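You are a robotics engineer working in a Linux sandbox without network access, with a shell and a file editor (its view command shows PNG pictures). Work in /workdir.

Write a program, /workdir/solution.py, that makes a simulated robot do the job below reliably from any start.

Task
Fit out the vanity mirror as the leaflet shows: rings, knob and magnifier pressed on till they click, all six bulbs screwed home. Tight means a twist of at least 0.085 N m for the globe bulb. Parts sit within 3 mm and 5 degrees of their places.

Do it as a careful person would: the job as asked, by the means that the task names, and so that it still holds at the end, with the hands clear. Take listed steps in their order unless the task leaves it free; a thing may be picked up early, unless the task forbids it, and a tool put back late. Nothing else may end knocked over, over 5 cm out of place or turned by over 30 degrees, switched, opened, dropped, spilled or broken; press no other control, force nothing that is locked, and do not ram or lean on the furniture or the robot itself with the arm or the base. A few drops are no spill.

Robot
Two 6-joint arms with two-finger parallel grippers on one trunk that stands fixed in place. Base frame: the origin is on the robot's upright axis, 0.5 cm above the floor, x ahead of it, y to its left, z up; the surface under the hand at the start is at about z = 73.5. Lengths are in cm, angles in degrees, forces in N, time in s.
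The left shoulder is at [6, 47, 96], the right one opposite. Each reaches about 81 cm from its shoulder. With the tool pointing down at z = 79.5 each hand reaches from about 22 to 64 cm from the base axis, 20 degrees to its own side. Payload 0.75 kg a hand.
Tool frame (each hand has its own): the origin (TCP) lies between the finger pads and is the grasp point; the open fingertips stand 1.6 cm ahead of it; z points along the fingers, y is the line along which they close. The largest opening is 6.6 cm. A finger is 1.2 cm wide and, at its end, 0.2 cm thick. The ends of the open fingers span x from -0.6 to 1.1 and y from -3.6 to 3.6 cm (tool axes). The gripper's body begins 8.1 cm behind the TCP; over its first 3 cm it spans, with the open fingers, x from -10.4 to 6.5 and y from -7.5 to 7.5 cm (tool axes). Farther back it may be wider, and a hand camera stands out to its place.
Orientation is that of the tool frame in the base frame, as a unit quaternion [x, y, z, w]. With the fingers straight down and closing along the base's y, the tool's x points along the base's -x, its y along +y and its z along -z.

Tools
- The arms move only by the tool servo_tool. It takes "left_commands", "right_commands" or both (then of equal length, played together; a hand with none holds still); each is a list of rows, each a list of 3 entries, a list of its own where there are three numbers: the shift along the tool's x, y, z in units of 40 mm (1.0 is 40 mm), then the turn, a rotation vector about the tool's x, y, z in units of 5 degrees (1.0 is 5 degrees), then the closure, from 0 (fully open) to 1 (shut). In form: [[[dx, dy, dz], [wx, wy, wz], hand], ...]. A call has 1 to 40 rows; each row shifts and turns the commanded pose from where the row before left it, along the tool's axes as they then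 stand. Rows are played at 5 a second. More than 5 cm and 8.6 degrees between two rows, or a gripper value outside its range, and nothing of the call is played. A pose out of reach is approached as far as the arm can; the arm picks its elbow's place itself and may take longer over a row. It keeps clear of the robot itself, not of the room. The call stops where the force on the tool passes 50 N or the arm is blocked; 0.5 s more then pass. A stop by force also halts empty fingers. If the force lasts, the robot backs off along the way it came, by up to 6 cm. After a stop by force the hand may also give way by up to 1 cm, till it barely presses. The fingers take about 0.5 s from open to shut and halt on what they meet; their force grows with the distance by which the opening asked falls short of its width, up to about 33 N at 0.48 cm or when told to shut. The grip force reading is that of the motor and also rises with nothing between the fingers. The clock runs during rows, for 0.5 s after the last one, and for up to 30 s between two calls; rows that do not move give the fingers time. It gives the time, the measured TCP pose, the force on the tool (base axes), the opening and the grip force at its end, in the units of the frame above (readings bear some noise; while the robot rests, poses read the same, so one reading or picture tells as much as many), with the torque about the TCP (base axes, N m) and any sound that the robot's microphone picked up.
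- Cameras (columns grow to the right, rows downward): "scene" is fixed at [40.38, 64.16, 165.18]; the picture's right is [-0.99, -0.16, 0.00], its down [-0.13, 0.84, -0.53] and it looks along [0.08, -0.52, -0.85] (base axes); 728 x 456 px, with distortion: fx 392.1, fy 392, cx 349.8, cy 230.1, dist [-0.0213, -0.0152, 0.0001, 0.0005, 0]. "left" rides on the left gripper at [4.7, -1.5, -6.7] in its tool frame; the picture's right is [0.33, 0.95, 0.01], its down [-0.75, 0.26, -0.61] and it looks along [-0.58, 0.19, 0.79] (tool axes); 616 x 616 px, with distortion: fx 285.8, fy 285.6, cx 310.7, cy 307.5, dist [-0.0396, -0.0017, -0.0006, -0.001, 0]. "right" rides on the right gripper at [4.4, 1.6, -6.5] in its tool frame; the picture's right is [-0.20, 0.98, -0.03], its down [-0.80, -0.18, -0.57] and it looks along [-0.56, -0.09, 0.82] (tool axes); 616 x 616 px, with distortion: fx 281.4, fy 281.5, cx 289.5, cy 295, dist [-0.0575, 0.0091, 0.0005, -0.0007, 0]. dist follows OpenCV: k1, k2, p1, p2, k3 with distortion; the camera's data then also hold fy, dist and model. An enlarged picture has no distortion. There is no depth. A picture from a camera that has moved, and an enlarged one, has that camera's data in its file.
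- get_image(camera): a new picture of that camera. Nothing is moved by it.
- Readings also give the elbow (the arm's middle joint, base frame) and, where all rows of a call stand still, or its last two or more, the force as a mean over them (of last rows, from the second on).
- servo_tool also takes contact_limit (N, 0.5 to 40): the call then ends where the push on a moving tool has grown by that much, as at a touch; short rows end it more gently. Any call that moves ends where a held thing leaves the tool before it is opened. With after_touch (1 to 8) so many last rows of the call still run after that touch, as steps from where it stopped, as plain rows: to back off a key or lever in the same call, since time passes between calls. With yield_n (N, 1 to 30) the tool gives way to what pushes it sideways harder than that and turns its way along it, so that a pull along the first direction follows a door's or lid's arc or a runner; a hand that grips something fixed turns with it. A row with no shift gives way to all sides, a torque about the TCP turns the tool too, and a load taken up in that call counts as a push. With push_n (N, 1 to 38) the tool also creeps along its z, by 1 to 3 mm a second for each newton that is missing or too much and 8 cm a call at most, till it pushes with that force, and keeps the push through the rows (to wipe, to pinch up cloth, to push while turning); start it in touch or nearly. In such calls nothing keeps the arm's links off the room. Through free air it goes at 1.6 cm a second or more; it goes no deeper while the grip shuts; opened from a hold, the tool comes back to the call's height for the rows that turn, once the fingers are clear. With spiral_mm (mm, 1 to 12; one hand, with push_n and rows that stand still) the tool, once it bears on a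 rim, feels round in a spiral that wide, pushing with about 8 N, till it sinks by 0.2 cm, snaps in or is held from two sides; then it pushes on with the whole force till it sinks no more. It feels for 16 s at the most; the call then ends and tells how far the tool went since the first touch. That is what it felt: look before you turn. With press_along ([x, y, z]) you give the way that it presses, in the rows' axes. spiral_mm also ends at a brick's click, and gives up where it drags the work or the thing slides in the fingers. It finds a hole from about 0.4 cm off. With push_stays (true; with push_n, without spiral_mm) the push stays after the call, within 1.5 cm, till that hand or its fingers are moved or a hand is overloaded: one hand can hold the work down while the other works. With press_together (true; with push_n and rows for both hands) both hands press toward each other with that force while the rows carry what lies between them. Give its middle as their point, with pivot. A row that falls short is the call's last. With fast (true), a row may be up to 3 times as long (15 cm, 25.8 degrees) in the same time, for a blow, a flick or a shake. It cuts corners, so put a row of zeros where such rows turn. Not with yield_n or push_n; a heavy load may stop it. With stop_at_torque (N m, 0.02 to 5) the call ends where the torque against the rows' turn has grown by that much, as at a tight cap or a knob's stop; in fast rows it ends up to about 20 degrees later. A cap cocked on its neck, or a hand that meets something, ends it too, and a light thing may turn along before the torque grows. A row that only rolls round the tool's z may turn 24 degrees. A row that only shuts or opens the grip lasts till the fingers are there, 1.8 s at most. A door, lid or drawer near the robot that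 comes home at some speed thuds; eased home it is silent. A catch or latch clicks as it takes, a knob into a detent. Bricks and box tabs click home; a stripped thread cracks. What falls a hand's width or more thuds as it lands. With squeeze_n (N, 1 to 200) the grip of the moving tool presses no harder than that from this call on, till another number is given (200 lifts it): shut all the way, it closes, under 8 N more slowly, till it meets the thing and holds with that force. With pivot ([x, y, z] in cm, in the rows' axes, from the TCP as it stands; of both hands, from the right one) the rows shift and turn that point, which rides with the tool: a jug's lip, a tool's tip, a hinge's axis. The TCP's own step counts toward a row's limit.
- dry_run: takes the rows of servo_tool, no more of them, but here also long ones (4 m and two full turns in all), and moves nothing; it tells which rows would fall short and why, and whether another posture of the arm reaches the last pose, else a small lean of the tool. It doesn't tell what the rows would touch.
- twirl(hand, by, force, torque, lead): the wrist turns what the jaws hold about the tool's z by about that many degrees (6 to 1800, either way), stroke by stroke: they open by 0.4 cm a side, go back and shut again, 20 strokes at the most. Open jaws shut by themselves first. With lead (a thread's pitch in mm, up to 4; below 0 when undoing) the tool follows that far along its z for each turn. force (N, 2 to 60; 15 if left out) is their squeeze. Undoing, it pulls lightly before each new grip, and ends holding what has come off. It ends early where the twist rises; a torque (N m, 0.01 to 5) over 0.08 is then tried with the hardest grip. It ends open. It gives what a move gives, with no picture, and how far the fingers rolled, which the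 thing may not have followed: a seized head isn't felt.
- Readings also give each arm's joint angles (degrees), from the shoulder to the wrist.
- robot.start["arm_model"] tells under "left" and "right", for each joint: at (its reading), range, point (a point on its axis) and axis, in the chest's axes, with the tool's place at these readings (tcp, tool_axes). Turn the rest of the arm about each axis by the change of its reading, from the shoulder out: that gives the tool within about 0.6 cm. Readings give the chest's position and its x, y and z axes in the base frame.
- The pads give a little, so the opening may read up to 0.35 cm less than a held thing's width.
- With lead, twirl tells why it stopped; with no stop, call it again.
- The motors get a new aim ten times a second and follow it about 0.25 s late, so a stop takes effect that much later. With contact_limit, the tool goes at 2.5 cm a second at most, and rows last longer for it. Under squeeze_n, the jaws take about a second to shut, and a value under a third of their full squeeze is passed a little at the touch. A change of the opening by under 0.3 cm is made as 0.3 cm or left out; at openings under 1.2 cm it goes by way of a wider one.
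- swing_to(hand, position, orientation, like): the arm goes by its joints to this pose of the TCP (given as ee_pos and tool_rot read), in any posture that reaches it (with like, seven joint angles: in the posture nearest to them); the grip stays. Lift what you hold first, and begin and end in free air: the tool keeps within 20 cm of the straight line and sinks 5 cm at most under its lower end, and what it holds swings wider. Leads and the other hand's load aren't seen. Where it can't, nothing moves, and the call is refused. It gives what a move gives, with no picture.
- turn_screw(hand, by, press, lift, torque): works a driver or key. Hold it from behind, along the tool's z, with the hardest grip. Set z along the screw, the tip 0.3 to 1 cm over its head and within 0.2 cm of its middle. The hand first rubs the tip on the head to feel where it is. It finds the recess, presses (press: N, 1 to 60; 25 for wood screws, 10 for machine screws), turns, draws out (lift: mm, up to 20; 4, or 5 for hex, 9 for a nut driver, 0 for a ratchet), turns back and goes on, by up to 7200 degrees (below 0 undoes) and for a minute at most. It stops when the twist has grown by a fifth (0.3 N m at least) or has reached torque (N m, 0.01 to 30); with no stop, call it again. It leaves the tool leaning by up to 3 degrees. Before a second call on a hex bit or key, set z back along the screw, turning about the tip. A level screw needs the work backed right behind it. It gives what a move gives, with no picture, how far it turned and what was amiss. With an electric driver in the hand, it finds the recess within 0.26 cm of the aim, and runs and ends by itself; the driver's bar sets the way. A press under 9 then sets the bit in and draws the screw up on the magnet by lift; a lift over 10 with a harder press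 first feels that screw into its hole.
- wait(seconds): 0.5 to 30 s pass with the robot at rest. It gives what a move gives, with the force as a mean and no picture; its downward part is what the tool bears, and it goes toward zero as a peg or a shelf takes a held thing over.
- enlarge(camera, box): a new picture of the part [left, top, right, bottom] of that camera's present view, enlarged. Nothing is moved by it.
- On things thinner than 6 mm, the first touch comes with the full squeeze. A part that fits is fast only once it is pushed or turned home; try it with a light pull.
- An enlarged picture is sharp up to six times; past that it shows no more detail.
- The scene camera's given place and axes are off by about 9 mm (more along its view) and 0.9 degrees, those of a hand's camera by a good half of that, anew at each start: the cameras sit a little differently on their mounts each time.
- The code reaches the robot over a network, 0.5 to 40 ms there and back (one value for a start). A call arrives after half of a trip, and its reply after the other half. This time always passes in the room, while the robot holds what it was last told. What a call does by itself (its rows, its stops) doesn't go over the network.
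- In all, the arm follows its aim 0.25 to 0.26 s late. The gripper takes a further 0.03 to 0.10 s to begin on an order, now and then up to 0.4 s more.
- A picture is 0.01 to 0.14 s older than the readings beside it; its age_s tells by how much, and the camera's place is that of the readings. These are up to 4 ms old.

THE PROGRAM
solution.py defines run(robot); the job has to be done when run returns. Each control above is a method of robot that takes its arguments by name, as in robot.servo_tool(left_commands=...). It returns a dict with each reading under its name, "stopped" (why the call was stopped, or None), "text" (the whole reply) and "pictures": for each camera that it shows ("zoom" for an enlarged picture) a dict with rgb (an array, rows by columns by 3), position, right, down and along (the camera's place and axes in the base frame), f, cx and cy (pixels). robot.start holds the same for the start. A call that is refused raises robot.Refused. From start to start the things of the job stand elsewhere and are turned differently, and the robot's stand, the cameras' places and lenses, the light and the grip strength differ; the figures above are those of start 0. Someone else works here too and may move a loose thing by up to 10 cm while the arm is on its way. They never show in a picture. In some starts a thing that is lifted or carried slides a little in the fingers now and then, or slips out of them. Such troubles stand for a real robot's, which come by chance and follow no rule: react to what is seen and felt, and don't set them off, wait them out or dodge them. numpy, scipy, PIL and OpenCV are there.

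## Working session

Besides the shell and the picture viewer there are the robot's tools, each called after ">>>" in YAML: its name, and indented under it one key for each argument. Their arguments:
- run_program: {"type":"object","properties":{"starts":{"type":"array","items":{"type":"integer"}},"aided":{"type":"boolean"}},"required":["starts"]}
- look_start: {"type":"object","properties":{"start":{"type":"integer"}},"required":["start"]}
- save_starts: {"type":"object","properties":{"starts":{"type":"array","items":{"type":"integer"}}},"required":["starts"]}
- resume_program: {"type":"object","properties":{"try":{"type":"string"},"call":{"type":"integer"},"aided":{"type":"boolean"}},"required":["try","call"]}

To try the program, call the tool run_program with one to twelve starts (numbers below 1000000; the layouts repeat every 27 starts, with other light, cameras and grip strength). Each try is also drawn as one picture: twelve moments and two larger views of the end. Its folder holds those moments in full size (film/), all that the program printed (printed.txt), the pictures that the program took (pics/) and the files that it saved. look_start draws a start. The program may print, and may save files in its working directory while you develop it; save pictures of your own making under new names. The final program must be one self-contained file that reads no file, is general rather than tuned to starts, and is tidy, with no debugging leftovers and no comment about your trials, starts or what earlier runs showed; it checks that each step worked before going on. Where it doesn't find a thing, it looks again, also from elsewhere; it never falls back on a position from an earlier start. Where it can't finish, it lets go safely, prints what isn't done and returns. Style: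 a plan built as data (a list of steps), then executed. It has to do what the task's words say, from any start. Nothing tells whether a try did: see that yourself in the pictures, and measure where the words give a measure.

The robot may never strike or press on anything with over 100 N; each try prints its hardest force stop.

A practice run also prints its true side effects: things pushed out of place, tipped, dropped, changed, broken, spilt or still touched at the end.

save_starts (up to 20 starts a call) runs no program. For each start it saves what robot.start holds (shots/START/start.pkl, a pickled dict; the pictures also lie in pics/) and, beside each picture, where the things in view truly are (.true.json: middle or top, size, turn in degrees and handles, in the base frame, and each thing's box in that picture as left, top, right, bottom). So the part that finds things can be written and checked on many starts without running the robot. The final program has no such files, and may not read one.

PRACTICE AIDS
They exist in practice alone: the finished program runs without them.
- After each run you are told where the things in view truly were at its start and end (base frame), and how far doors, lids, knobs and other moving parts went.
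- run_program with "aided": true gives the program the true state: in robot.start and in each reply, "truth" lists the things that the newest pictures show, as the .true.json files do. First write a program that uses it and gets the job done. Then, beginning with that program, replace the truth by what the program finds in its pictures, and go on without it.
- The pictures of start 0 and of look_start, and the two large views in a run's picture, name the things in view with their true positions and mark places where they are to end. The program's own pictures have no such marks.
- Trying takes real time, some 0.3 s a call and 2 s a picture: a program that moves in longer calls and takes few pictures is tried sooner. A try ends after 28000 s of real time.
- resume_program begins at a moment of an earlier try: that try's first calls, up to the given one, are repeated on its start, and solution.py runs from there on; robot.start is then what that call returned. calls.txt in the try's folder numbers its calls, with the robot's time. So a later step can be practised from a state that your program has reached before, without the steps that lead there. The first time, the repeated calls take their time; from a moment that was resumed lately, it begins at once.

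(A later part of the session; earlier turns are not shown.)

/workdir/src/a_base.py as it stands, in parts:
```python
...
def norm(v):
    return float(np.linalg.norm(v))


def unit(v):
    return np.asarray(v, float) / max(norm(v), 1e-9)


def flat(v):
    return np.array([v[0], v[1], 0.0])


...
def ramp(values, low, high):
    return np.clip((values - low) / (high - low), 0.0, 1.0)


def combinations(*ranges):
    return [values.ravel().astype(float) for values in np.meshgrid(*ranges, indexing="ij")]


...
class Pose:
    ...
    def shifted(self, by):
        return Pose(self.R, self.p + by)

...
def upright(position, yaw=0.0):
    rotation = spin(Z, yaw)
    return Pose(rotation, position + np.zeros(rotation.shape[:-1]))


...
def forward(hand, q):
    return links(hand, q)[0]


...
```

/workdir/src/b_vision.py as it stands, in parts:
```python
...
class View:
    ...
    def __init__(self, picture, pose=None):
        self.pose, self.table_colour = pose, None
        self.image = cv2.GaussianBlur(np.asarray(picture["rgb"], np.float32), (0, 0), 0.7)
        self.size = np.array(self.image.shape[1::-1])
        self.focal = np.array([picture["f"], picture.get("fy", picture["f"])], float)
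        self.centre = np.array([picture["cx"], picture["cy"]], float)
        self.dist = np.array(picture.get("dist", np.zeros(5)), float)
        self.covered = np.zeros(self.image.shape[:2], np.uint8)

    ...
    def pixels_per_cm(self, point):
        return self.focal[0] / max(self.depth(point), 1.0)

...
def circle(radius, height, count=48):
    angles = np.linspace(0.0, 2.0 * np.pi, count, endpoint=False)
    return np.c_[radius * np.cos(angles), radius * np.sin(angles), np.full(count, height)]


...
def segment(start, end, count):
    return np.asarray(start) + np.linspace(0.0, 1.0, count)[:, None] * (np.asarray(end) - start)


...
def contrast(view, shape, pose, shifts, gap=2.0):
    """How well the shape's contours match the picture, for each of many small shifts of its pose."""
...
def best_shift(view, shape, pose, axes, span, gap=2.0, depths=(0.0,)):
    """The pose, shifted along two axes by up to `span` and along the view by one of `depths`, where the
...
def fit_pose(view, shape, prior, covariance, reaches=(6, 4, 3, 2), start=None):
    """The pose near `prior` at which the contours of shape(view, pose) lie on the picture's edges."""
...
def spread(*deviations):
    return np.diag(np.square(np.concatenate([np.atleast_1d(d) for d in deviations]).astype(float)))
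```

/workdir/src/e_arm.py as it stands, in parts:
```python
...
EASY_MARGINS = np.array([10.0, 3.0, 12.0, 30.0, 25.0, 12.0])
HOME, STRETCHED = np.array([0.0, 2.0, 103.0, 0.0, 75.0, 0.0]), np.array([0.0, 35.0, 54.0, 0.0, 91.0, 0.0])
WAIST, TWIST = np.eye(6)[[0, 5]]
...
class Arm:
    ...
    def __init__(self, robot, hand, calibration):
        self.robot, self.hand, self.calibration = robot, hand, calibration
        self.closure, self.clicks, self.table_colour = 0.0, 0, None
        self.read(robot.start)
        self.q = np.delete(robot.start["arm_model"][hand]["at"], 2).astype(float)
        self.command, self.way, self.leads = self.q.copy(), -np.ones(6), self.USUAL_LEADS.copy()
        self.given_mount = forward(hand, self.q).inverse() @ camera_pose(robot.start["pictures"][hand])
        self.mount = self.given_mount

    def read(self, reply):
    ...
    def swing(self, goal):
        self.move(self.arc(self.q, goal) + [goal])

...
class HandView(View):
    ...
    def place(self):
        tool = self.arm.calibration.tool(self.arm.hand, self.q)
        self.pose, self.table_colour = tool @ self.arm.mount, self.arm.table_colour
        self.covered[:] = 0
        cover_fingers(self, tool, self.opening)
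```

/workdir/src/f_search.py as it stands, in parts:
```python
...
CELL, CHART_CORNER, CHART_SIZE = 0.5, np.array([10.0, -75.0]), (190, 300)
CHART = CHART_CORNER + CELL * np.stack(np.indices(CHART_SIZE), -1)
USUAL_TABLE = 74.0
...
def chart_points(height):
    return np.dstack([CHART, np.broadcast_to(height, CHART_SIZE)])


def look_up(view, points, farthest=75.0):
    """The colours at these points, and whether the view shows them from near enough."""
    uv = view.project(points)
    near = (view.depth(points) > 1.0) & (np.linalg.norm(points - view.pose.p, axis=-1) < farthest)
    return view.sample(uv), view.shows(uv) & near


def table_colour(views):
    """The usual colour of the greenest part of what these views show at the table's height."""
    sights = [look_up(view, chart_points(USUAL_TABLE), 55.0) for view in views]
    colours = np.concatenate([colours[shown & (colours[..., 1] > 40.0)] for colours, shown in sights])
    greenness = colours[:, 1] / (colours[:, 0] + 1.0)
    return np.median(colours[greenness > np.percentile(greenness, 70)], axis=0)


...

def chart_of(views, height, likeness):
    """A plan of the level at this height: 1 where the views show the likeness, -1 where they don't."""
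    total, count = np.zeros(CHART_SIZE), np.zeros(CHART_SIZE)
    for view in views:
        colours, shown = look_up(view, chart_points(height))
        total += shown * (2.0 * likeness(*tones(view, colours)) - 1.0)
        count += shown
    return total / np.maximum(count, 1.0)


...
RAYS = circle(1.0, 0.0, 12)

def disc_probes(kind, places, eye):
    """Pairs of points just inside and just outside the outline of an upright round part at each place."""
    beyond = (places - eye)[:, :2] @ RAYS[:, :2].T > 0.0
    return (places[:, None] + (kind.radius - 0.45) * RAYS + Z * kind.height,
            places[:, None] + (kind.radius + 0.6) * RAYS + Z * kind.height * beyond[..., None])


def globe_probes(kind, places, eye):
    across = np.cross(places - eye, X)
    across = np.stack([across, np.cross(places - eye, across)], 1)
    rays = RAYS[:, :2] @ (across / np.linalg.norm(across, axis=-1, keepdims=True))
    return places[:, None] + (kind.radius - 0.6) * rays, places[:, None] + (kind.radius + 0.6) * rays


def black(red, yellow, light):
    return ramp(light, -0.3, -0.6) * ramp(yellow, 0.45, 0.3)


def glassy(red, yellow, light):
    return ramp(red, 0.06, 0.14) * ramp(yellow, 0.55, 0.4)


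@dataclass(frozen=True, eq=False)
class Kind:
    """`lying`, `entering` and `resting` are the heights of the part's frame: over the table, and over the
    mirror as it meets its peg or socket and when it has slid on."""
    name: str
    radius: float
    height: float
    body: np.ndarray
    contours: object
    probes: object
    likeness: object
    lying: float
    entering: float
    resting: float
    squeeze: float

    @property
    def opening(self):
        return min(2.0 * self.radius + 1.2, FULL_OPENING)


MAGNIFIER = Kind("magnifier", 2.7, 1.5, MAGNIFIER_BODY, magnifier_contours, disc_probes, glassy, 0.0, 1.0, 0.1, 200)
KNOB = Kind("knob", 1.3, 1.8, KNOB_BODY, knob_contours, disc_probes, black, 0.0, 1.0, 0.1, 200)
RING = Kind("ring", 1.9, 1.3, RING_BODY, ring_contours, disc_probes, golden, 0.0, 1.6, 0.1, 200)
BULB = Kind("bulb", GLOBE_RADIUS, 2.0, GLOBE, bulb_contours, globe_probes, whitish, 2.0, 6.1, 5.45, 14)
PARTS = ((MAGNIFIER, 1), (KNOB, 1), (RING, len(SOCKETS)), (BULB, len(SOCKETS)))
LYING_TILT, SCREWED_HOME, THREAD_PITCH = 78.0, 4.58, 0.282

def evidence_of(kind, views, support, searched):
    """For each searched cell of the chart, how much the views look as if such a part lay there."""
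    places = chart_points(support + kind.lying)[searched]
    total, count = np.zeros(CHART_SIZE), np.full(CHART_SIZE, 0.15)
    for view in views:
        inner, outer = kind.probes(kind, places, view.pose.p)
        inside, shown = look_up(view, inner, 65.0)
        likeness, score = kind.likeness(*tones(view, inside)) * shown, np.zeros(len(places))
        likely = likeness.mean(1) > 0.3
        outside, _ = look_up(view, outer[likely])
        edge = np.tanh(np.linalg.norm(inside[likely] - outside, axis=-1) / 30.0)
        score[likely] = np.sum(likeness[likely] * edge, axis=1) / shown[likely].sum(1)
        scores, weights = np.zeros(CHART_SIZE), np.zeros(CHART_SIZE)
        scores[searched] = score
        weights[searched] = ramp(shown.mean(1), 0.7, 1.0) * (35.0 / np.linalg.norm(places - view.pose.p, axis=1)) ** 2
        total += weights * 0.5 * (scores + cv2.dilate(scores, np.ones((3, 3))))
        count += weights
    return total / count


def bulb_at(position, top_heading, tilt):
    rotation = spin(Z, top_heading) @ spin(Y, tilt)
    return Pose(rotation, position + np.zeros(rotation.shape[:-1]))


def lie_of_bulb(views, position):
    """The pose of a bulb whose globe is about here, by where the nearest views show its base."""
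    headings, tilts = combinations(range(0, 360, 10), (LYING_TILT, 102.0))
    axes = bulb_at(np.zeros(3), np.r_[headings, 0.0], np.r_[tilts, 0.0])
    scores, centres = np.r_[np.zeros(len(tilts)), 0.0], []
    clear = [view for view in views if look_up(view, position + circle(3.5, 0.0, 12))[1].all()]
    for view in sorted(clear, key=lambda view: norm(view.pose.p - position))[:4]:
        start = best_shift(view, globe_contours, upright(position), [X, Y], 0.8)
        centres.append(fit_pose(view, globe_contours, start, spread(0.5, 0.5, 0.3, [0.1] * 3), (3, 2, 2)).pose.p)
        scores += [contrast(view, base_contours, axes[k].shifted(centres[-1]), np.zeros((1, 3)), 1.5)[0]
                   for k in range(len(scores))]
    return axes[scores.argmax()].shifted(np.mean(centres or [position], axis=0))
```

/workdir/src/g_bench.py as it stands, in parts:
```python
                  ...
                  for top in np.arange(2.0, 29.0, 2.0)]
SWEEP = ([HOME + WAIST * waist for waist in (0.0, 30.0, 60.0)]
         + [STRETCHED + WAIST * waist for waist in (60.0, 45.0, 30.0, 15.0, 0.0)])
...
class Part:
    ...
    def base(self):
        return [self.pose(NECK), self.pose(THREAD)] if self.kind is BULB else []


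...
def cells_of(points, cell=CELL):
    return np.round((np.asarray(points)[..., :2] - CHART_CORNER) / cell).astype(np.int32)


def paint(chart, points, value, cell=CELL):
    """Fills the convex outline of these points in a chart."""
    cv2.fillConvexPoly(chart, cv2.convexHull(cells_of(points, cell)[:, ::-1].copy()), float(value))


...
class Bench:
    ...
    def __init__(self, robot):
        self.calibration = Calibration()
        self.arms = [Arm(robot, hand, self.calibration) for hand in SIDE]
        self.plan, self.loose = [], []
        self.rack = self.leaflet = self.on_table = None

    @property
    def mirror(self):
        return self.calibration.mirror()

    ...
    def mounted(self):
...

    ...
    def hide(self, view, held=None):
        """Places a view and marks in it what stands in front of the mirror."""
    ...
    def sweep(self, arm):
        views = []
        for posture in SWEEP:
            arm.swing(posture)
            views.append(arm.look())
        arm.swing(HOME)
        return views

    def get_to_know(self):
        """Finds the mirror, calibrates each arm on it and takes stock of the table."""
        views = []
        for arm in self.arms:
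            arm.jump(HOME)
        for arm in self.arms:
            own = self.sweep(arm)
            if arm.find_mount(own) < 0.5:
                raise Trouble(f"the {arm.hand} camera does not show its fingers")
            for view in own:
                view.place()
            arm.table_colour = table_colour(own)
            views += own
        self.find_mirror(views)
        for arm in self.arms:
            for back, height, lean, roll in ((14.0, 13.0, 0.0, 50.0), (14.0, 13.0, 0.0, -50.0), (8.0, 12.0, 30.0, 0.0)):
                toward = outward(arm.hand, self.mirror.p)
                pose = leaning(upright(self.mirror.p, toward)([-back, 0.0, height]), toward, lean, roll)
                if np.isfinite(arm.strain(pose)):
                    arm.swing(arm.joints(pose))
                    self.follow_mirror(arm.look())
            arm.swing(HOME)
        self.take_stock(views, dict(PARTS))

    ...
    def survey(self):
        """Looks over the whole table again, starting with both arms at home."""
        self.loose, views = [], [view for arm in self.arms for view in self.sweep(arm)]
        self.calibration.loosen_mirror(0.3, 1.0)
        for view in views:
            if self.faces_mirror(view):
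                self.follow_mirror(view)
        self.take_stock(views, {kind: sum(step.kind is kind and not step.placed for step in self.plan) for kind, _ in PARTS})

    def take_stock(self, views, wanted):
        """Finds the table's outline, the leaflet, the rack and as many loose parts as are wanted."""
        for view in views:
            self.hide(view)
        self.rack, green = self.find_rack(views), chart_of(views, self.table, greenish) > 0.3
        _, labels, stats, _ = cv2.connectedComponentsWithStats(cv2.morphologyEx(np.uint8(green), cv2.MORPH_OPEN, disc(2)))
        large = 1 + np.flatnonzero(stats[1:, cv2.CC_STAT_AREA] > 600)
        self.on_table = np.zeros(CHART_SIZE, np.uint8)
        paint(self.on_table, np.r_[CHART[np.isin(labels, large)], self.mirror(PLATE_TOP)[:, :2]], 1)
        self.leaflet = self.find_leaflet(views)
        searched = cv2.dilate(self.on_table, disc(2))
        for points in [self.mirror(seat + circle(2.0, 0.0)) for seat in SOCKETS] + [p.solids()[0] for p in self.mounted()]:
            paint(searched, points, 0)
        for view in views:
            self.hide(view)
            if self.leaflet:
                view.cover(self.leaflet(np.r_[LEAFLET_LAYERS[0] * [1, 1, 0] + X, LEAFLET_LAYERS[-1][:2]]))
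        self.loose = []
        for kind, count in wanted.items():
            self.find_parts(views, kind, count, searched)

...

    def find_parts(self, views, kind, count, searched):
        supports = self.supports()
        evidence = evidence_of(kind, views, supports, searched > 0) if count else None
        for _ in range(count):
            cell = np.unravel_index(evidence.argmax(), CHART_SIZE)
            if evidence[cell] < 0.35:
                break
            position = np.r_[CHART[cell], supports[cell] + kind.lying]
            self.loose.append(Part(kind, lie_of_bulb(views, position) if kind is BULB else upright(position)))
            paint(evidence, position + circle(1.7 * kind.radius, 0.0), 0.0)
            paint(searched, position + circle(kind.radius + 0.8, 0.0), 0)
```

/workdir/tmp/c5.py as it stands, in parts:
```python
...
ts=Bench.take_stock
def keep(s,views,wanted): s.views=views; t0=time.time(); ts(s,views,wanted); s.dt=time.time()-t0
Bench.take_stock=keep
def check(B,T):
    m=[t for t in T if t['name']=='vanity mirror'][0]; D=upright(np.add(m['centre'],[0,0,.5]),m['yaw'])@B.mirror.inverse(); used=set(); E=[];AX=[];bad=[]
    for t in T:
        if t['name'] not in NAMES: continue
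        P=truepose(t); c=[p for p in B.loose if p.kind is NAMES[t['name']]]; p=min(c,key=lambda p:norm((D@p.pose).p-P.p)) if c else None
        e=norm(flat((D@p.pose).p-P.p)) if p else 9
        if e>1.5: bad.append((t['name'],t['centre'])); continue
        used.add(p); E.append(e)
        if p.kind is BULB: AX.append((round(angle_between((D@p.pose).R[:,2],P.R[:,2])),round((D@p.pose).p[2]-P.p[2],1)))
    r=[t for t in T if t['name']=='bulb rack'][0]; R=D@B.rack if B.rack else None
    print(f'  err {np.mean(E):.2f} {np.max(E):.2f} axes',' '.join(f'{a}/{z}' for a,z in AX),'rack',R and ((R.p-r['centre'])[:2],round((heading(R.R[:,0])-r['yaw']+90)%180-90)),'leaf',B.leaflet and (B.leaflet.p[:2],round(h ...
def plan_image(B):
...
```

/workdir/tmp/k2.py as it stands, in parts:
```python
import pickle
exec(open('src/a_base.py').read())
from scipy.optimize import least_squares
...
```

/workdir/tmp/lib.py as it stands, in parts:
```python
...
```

```bash
cd /workdir && python - <<'E'
s=open('src/f_search.py').read()
a=s.index('def table_colour'); b=s.index('def chart_of')
s=s[:a]+'''def colours_at(views, points):
    sights = [look_up(view, points, 55.0) for view in views]
    return np.concatenate([colours[shown] for colours, shown in sights])


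class Palette:
    """How one camera shows the green table and the mirror's white frame."""

    def __init__(self, views):
        colours = colours_at(views, chart_points(USUAL_TABLE))
        colours = colours[colours[:, 1] > 40.0]
        greenness = colours[:, 1] / (colours[:, 0] + 1.0)
        self.table = np.median(colours[greenness > np.percentile(greenness, 70)], axis=0)
        self.white = self.table * [2.2, 1.8, 2.0]

    def tones(self, colours):
        """How green these colours are, the table being 1, and how much yellower and lighter than white."""
        red, green, blue = np.moveaxis(np.log((colours + 8.0) / (self.white + 8.0)), -1, 0)
        table = np.log((self.table + 8.0) / (self.white + 8.0))
        return (green - red) / max(table[1] - table[0], 0.08), red - blue, green


def greenish(green, yellow, light):
    return ramp(green, 0.35, 0.65) * ramp(light, -1.7, -1.4)


def whitish(green, yellow, light):
    return ramp(green, 0.65, 0.4) * ramp(yellow, 0.45, 0.3) * ramp(light, -0.5, -0.25)


def golden(green, yellow, light):
    return ramp(green, 0.0, -0.4) * ramp(yellow, 0.15, 0.3)


def gleaming(green, yellow, light):
    return np.maximum(golden(green, yellow, light), ramp(green, 0.65, 0.4) * ramp(light, -0.3, -0.1))


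def black(green, yellow, light):
    return ramp(green, 0.9, 0.6) * ramp(yellow, 0.45, 0.3) * ramp(light, -0.55, -0.85)


def glassy(green, yellow, light):
    return ramp(green, 0.65, 0.4) * ramp(yellow, 0.5, 0.35)


'''+s[b:]
a=s.index('def black(red'); b=s.index('@dataclass(frozen=True, eq=False)')
s=s[:a]+s[b:]
s=s.replace('*tones(view, colours)','*view.arm.palette.tones(colours)').replace('*tones(view, inside)','*view.arm.palette.tones(inside)')
s=s.replace('''def globe_probes''','''def ring_probes(kind, places, eye):
    inner, outer = disc_probes(kind, places, eye)
    hole = places[:, None] + 0.4 * RAYS[::2] + Z * kind.height
    return np.concatenate([inner, inner[:, ::2]], axis=1), np.concatenate([outer, hole], axis=1)


def globe_probes''')
s=s.replace('ring_contours, disc_probes, golden','ring_contours, ring_probes, gleaming')
a=s.index('def lie_of_bulb')
s=s[:a].rstrip()+'\n'
open('src/f_search.py','w').write(s)

s=open('src/e_arm.py').read()
s=s.replace("self.closure, self.clicks, self.table_colour = 0.0, 0, None","self.closure, self.clicks, self.palette = 0.0, 0, None")
s=s.replace("self.pose, self.table_colour = tool @ self.arm.mount, self.arm.table_colour","self.pose = tool @ self.arm.mount")
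open('src/e_arm.py','w').write(s)
s=open('src/b_vision.py').read().replace("self.pose, self.table_colour = pose, None","self.pose = pose"); open('src/b_vision.py','w').write(s)

s=open('src/g_bench.py').read()
s=s.replace("arm.table_colour = table_colour(own)","arm.palette = Palette(own)")
s=s.replace('''            arm.swing(HOME)
        self.take_stock(views, dict(PARTS))''','''            arm.swing(HOME)
        self.take_stock(views)''')
s=s.replace('''        self.take_stock(views, {kind: sum(step.kind is kind and not step.placed for step in self.plan) for kind, _ in PARTS})
''','''        self.take_stock(views)
''')
s=s.replace('''    def take_stock(self, views, wanted):
        """Finds the table's outline, the leaflet, the rack and as many loose parts as are wanted."""
        for view in views:
            self.hide(view)
''','''    def take_stock(self, views):
        """Finds the table's outline, the leaflet, the rack and the parts that are still loose."""
        self.loose = []
        for view in views:
            self.hide(view)
        for arm in self.arms:
            frame = self.mirror(np.concatenate([segment([x, -12.5, 0.0], [x, 12.5, 0.0], 20) for x in (-14.2, 14.2)]))
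            whites = colours_at([view for view in views if view.arm is arm], frame)
            arm.palette.white = np.median(whites, axis=0) if len(whites) > 10 else arm.palette.white
''')
s=s.replace('''        self.loose = []
        for kind, count in wanted.items():
            self.find_parts(views, kind, count, searched)''','''        for kind, count in PARTS:
            self.find_parts(views, kind, count - sum(part.kind is kind for part in self.mounted()), searched)''')
a=s.index('    def find_parts')
s=s[:a]+'''    def find_parts(self, views, kind, count, searched):
        if count == 0:
            return
        supports = self.supports()
        evidence = evidence_of(kind, views, supports, searched > 0) * np.where(supports > self.table, 0.8, 1.0)
        for _ in range(count):
            cell = np.unravel_index(evidence.argmax(), CHART_SIZE)
            if evidence[cell] < 0.4:
                break
            pose = upright(np.r_[CHART[cell], supports[cell] + kind.lying])
            self.loose.append(Part(kind, self.lie_of_bulb(views, pose.p) if kind is BULB else pose))
            self.loose[-1].ev = evidence[cell]  # DEV
            paint(evidence, pose(circle(1.7 * kind.radius, 0.0)), 0.0)
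            paint(searched, pose(circle(kind.radius + 0.8, 0.0)), 0)
        self.next_ev = getattr(self, "next_ev", []) + [evidence.max()]  # DEV

    def ways_to_lie(self, position):
        """The poses that a bulb with its globe here can have: its base on what lies beside it, or in the rack."""
        headings, supports = np.arange(0.0, 360.0, 8.0), self.supports()
        under_globe, under_base = (supports[tuple(np.clip(cells_of(points), 0, np.array(CHART_SIZE) - 1).T)]
                                   for points in (position, upright(position, headings)(-3.3 * X)))
        tilts = np.where(under_base > under_globe, PROPPED_TILT, LYING_TILT)
        if self.table < under_globe < self.mirror.p[2]:
            headings, tilts = np.r_[headings, 0.0], np.r_[tilts, 0.0]
        return bulb_at(position, headings, tilts)

    def lie_of_bulb(self, views, position):
        """The pose of a bulb whose globe is about here, by where the nearest views show its base."""
        poses = self.ways_to_lie(position)
        scores, centres = np.zeros(len(poses.p)), []
        clear = [view for view in views if look_up(view, position + circle(3.0, 0.0, 12))[1].all()]
        for view in sorted(clear, key=lambda view: norm(view.pose.p - position))[:5]:
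            start = best_shift(view, globe_contours, upright(position), [X, Y], 0.8)
            centres.append(fit_pose(view, globe_contours, start, spread(0.5, 0.5, 0.4, [0.1] * 3), (3, 2, 2)).pose.p)
            scores += base_scores(view, poses.shifted(centres[-1] - position), 1.5)
        return poses[scores.argmax()].shifted(np.mean(centres or [position], axis=0) - position)
'''
open('src/g_bench.py','w').write(s)
s=open('src/f_search.py').read()
s=s.replace("LYING_TILT, SCREWED_HOME, THREAD_PITCH = 78.0, 4.58, 0.282","LYING_TILT, PROPPED_TILT, SCREWED_HOME, THREAD_PITCH = 78.0, 102.0, 4.58, 0.282")
s+='''

def base_scores(view, poses, gap):
    """How well the view shows a bulb's base at each of these poses: by its edges, and by the table it hides."""
    axis = poses(segment(-2.3 * Z, -4.0 * Z, 6))
    colours, shown = look_up(view, axis)
    green = np.mean(shown * greenish(*view.arm.palette.tones(colours)), axis=1)
    edges = [contrast(view, base_contours, poses[k], np.zeros((1, 3)), gap)[0] for k in range(len(poses.p))]
    return np.array(edges) - 0.3 * green
'''
open('src/f_search.py','w').write(s)
E
sed -i 's/def keep(s,views,wanted): s.views=views; t0=time.time(); ts(s,views,wanted)/def keep(s,views): s.views=views; t0=time.time(); ts(s,views)/' tmp/c5.py
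sed -i "s/'MISS',bad,/'ev',np.array([min(p.ev for p in B.loose if p.kind is k) for k,_ in PARTS]),np.array(B.next_ev),'MISS',bad,/; s/'leaf',B.leaflet and (B.leaflet.p\[:2\],round(heading(B.leaflet.R\[:,0\]))),/'leaf',bool(B.leaflet),/" tmp/c5.py; rm tmp/b*.pkl
python tmp/c5.py
```

```text
30 13 6  err 0.23 0.42 axes 2/0.1 4/0.2 2/0.2 2/0.2 9/0.1 rack (array([-0.05, -0.09]), 0) leaf True ev [0.86 0.84 0.91 0.48] [0.85 0.52 0.74 0.45] MISS [('globe bulb', [75.8, 21.4, 75.6]), ('magnifying mirror', [56.2, -43.2, 74.7])] FALSE [('magnifier', array([75.5 , 22.5 , 73.85])), ('bulb', array([52.29,  2.49, 78.39]))]
35 13 6  err 0.20 0.54 axes 6/0.1 2/0.2 5/0.2 2/0.1 3/0.2 2/0.2 rack (array([-0.2 ,  0.12]), -1) leaf True ev [0.96 0.76 0.86 0.86] [0.8  0.59 0.86 0.47] MISS [] FALSE []
42 12 6  err 0.24 0.63 axes 6/0.2 2/0.1 27/0.2 5/0.1 4/0.1 2/0.1 rack (array([-0.08, -0.05]), -1) leaf True ev [0.86 0.91 0.91 0.89] [0.77 0.58 0.79 0.55] MISS [] FALSE []
48 13 6  err 0.37 0.57 axes 4/0.0 2/0.1 4/0.1 5/0.1 2/0.0 6/0.0 rack (array([-0.23,  0.15]), 2) leaf True ev [0.96 0.81 0.92 0.91] [0.78 0.51 0.81 0.5 ] MISS [] FALSE []
50 13 6  err 0.33 0.72 axes 3/0.2 99/-2.0 157/0.2 81/-0.3 5/0.0 6/0.1 rack (array([-0.24, -0.41]), 3) leaf True ev [0.88 0.95 0.9  0.66] [0.72 0.6  0.8  0.48] MISS [] FALSE []
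49 13 6  err 0.34 0.56 axes 3/0.2 6/0.1 6/0.0 6/0.1 5/0.1 6/0.2 rack (array([-0.63, -0.07]), -1) leaf True ev [0.91 0.81 0.9  0.85] [0.78 0.57 0.78 0.6 ] MISS [] FALSE []
27 13 6  err 0.17 0.41 axes 6/0.1 4/0.2 24/0.1 2/0.1 6/0.2 6/0.1 rack (array([-0.15, -0.11]), 0) leaf True ev [0.9  0.95 0.86 0.88] [0.74 0.66 0.83 0.5 ] MISS [] FALSE []
39 12 6  err 0.31 0.47 axes 12/0.1 3/0.2 7/0.1 7/0.1 4/0.1 rack (array([-0.23, -0.22]), 0) leaf True ev [0.93 0.95 0.88 0.47] [0.71 0.66 0.83 0.46] MISS [('globe bulb', [30.1, 33.3, 76.1])] FALSE [('bulb', array([30.04,  0.  , 79.19]))]
```

```bash
cd /workdir && python - <<'E'
s=open('src/f_search.py').read()
a=s.index('def disc_probes'); b=s.index('@dataclass(frozen=True, eq=False)')
s=s[:a]+'''def disc_probes(kind, places, eye):
    """For an upright round part at each place: pairs of points just inside and just outside its outline,
    and a point on its near wall."""
    beyond = (places - eye)[:, :2] @ RAYS[:, :2].T > 0.0
    return (places[:, None] + (kind.radius - 0.45) * RAYS + Z * kind.height,
            places[:, None] + (kind.radius + 0.6) * RAYS + Z * kind.height * beyond[..., None],
            places + kind.radius * units((eye - places) * [1, 1, 0]) + Z * kind.height / 2.0)


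def ring_probes(kind, places, eye):
    return *disc_probes(kind, places, eye)[:2], places + Z * kind.height


def globe_probes(kind, places, eye):
    across = np.cross(places - eye, X)
    rays = RAYS[:, :2] @ units(np.stack([across, np.cross(places - eye, across)], 1))
    return places[:, None] + (kind.radius - 0.6) * rays, places[:, None] + (kind.radius + 0.6) * rays, places


'''+s[b:]
s=s.replace('''def glassy(''','''def shaded(green, yellow, light):
    return ramp(light, -0.25, -0.5)


def glassy(''')
s=s.replace('''    likeness: object
''','''    likenesses: tuple
''')
s=s.replace('disc_probes, glassy, 0.0','disc_probes, (glassy, shaded), 0.0').replace('disc_probes, black, 0.0','disc_probes, (black, black), 0.0').replace('ring_probes, gleaming,','ring_probes, (gleaming, shaded),').replace('globe_probes, whitish,','globe_probes, (whitish, whitish),')
s=s.replace('(glassy, shaded)','(glassy, black)')
a=s.index('        inner, outer = kind.probes'); b=s.index('        scores, weights = np.zeros')
s=s[:a]+'''        inner, outer, mark = kind.probes(kind, places, view.pose.p)
        (inside, shown), tones = look_up(view, inner, 65.0), view.arm.palette.tones
        likeness = kind.likenesses[0](*tones(inside)) * shown
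        likeness *= 0.4 + 0.6 * kind.likenesses[1](*tones(look_up(view, mark)[0]))[:, None]
        likely, score = likeness.mean(1) > 0.2, np.zeros(len(places))
        edge = np.tanh(np.linalg.norm(inside[likely] - look_up(view, outer[likely])[0], axis=-1) / 30.0)
        score[likely] = np.sum(likeness[likely] * edge, axis=1) / shown[likely].sum(1)
'''+s[b:]
s+='''

def globe_centre(views, position):
    """Where the views' lines of sight to the globe near this position meet."""
    weights, sums = np.eye(3) * 0.01, position * 0.01
    for view in views:
        start = best_shift(view, globe_contours, upright(position), view.pose.R.T[:2], 1.4, 1.5)
        fit = fit_pose(view, globe_contours, start, spread([0.8] * 3, [0.1] * 3), (3, 2, 2))
        ray = unit(fit.pose.p - view.pose.p)
        weight = (np.eye(3) - 0.9 * np.outer(ray, ray)) * fit.support ** 4
        weights, sums = weights + weight, sums + weight @ fit.pose.p
    return np.linalg.solve(weights, sums)
'''
open('src/f_search.py','w').write(s)
s=open('src/a_base.py').read().replace('''def flat(v):''','''def units(vectors):
    return vectors / (np.linalg.norm(vectors, axis=-1, keepdims=True) + 1e-9)


def flat(v):''')
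open('src/a_base.py','w').write(s)
s=open('src/g_bench.py').read()
a=s.index('    def ways_to_lie')
s=s[:a]+'''    def support_under(self, points):
        return self.supports()[tuple(np.clip(cells_of(points), 0, np.array(CHART_SIZE) - 1).T)]

    def lie_of_bulb(self, views, position, before=None):
        """The pose of a bulb whose globe is about here, by where the nearest views show its base."""
        views = [view for view in views if look_up(view, position + circle(2.5, 0.0, 12))[1].mean() > 0.7]
        views = sorted(views, key=lambda view: norm(view.pose.p - position))[:5]
        if before is None:
            position = globe_centre(views, globe_centre(views, position))
        floor = self.support_under(position)
        if self.table < floor < self.mirror.p[2] and position[2] - floor > 2.55:
            return upright(position)
        headings, tilts = combinations(range(0, 360, 8), (LYING_TILT, PROPPED_TILT))
        poses = bulb_at(position, headings, tilts)
        propped = self.support_under(poses(-3.3 * Z)) > position[2] - 1.0
        scores = -0.1 * (propped != (tilts == PROPPED_TILT))
        if before is not None:
            scores += 0.25 * (poses.R[:, :, 2] @ before.R[:, 2] > 0.97)
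        for view in views:
            centre = fit_pose(view, globe_contours, upright(position), spread([0.3] * 3, [0.1] * 3), (5, 3, 2)).pose.p
            scores += base_scores(view, poses.shifted(centre - position)) / len(views)
        return poses[scores.argmax()]
'''
s=s.replace("SWEEP = ([HOME + WAIST","SWEEP = ([FOLDED + WAIST")
open('src/g_bench.py','w').write(s)
s=open('src/f_search.py').read().replace("def base_scores(view, poses, gap):","def base_scores(view, poses):").replace("    edges = [contrast(","    gap = max(1.5, 0.12 * view.pixels_per_cm(poses.p[0]))\n    edges = [contrast(")
open('src/f_search.py','w').write(s)
s=open('src/e_arm.py').read()
s=s.replace("HOME, STRETCHED = np.array([0.0, 2.0, 103.0, 0.0, 75.0, 0.0]), np.array([0.0, 35.0, 54.0, 0.0, 91.0, 0.0])","FOLDED, HOME, STRETCHED = np.array([[0.0, -15.0, 120.0, 0.0, 77.0, 0.0], [0.0, 2.0, 103.0, 0.0, 75.0, 0.0],\n                                    [0.0, 35.0, 54.0, 0.0, 91.0, 0.0]])")
open('src/e_arm.py','w').write(s)
E
python - <<'E'
exec(open('/workdir/tmp/lib.py').read()); P=forward('left',FOLDED); print(P.p,P.R[:,2])
E
python tmp/c5.py
```

```text
[32.27 47.   98.8 ] [-0.03  0.   -1.  ]
30 14 7  err 0.21 0.39 axes 2/0.1 2/0.1 4/0.2 2/0.1 2/0.1 6/0.1 rack (array([-0.05, -0.09]), 0) leaf True ev [0.79 0.78 0.9  0.93] [0.77 0.39 0.5  0.48] MISS [] FALSE []
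35 13 6  err 0.22 0.54 axes 6/0.0 2/0.1 5/0.2 2/0.1 22/0.0 2/0.2 rack (array([-0.2 ,  0.12]), -1) leaf True ev [0.78 0.66 0.83 0.86] [0.63 0.56 0.52 0.47] MISS [] FALSE []
42 13 6  err 0.22 0.65 axes 6/0.1 2/0.1 27/0.1 5/0.1 4/0.0 2/0.0 rack (array([-0.08, -0.05]), -1) leaf True ev [0.84 0.78 0.91 0.89] [0.71 0.52 0.55 0.55] MISS [] FALSE []
48 13 7  err 0.39 0.75 axes 4/0.0 2/0.1 4/-0.0 5/0.1 2/-0.0 6/-0.0 rack (array([-0.23,  0.15]), 2) leaf True ev [0.96 0.72 0.93 0.91] [0.73 0.43 0.58 0.48] MISS [] FALSE []
50 13 6  err 0.27 0.65 axes 3/0.1 94/0.1 157/0.2 4/0.1 5/0.0 6/0.1 rack (array([-0.24, -0.41]), 3) leaf True ev [0.79 0.82 0.9  0.66] [0.54 0.43 0.56 0.48] MISS [] FALSE []
49 13 6  err 0.31 0.46 axes 3/0.1 6/0.0 6/0.0 6/0.0 5/0.0 6/0.0 rack (array([-0.63, -0.07]), -1) leaf True ev [0.87 0.73 0.89 0.85] [0.67 0.57 0.59 0.6 ] MISS [] FALSE []
27 14 7  err 0.15 0.41 axes 6/0.0 4/-0.0 24/0.1 7/0.0 6/0.0 6/-0.0 rack (array([-0.15, -0.11]), 0) leaf True ev [0.85 0.95 0.86 0.88] [0.64 0.41 0.52 0.5 ] MISS [] FALSE []
39 13 6  err 0.29 0.47 axes 12/0.1 3/0.1 7/0.1 7/0.1 4/0.1 rack (array([-0.23, -0.22]), 0) leaf True ev [0.85 0.87 0.88 0.47] [0.57 0.66 0.51 0.45] MISS [('globe bulb', [30.1, 33.3, 76.1])] FALSE [('bulb', array([29.96,  1.23, 77.59]))]
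```

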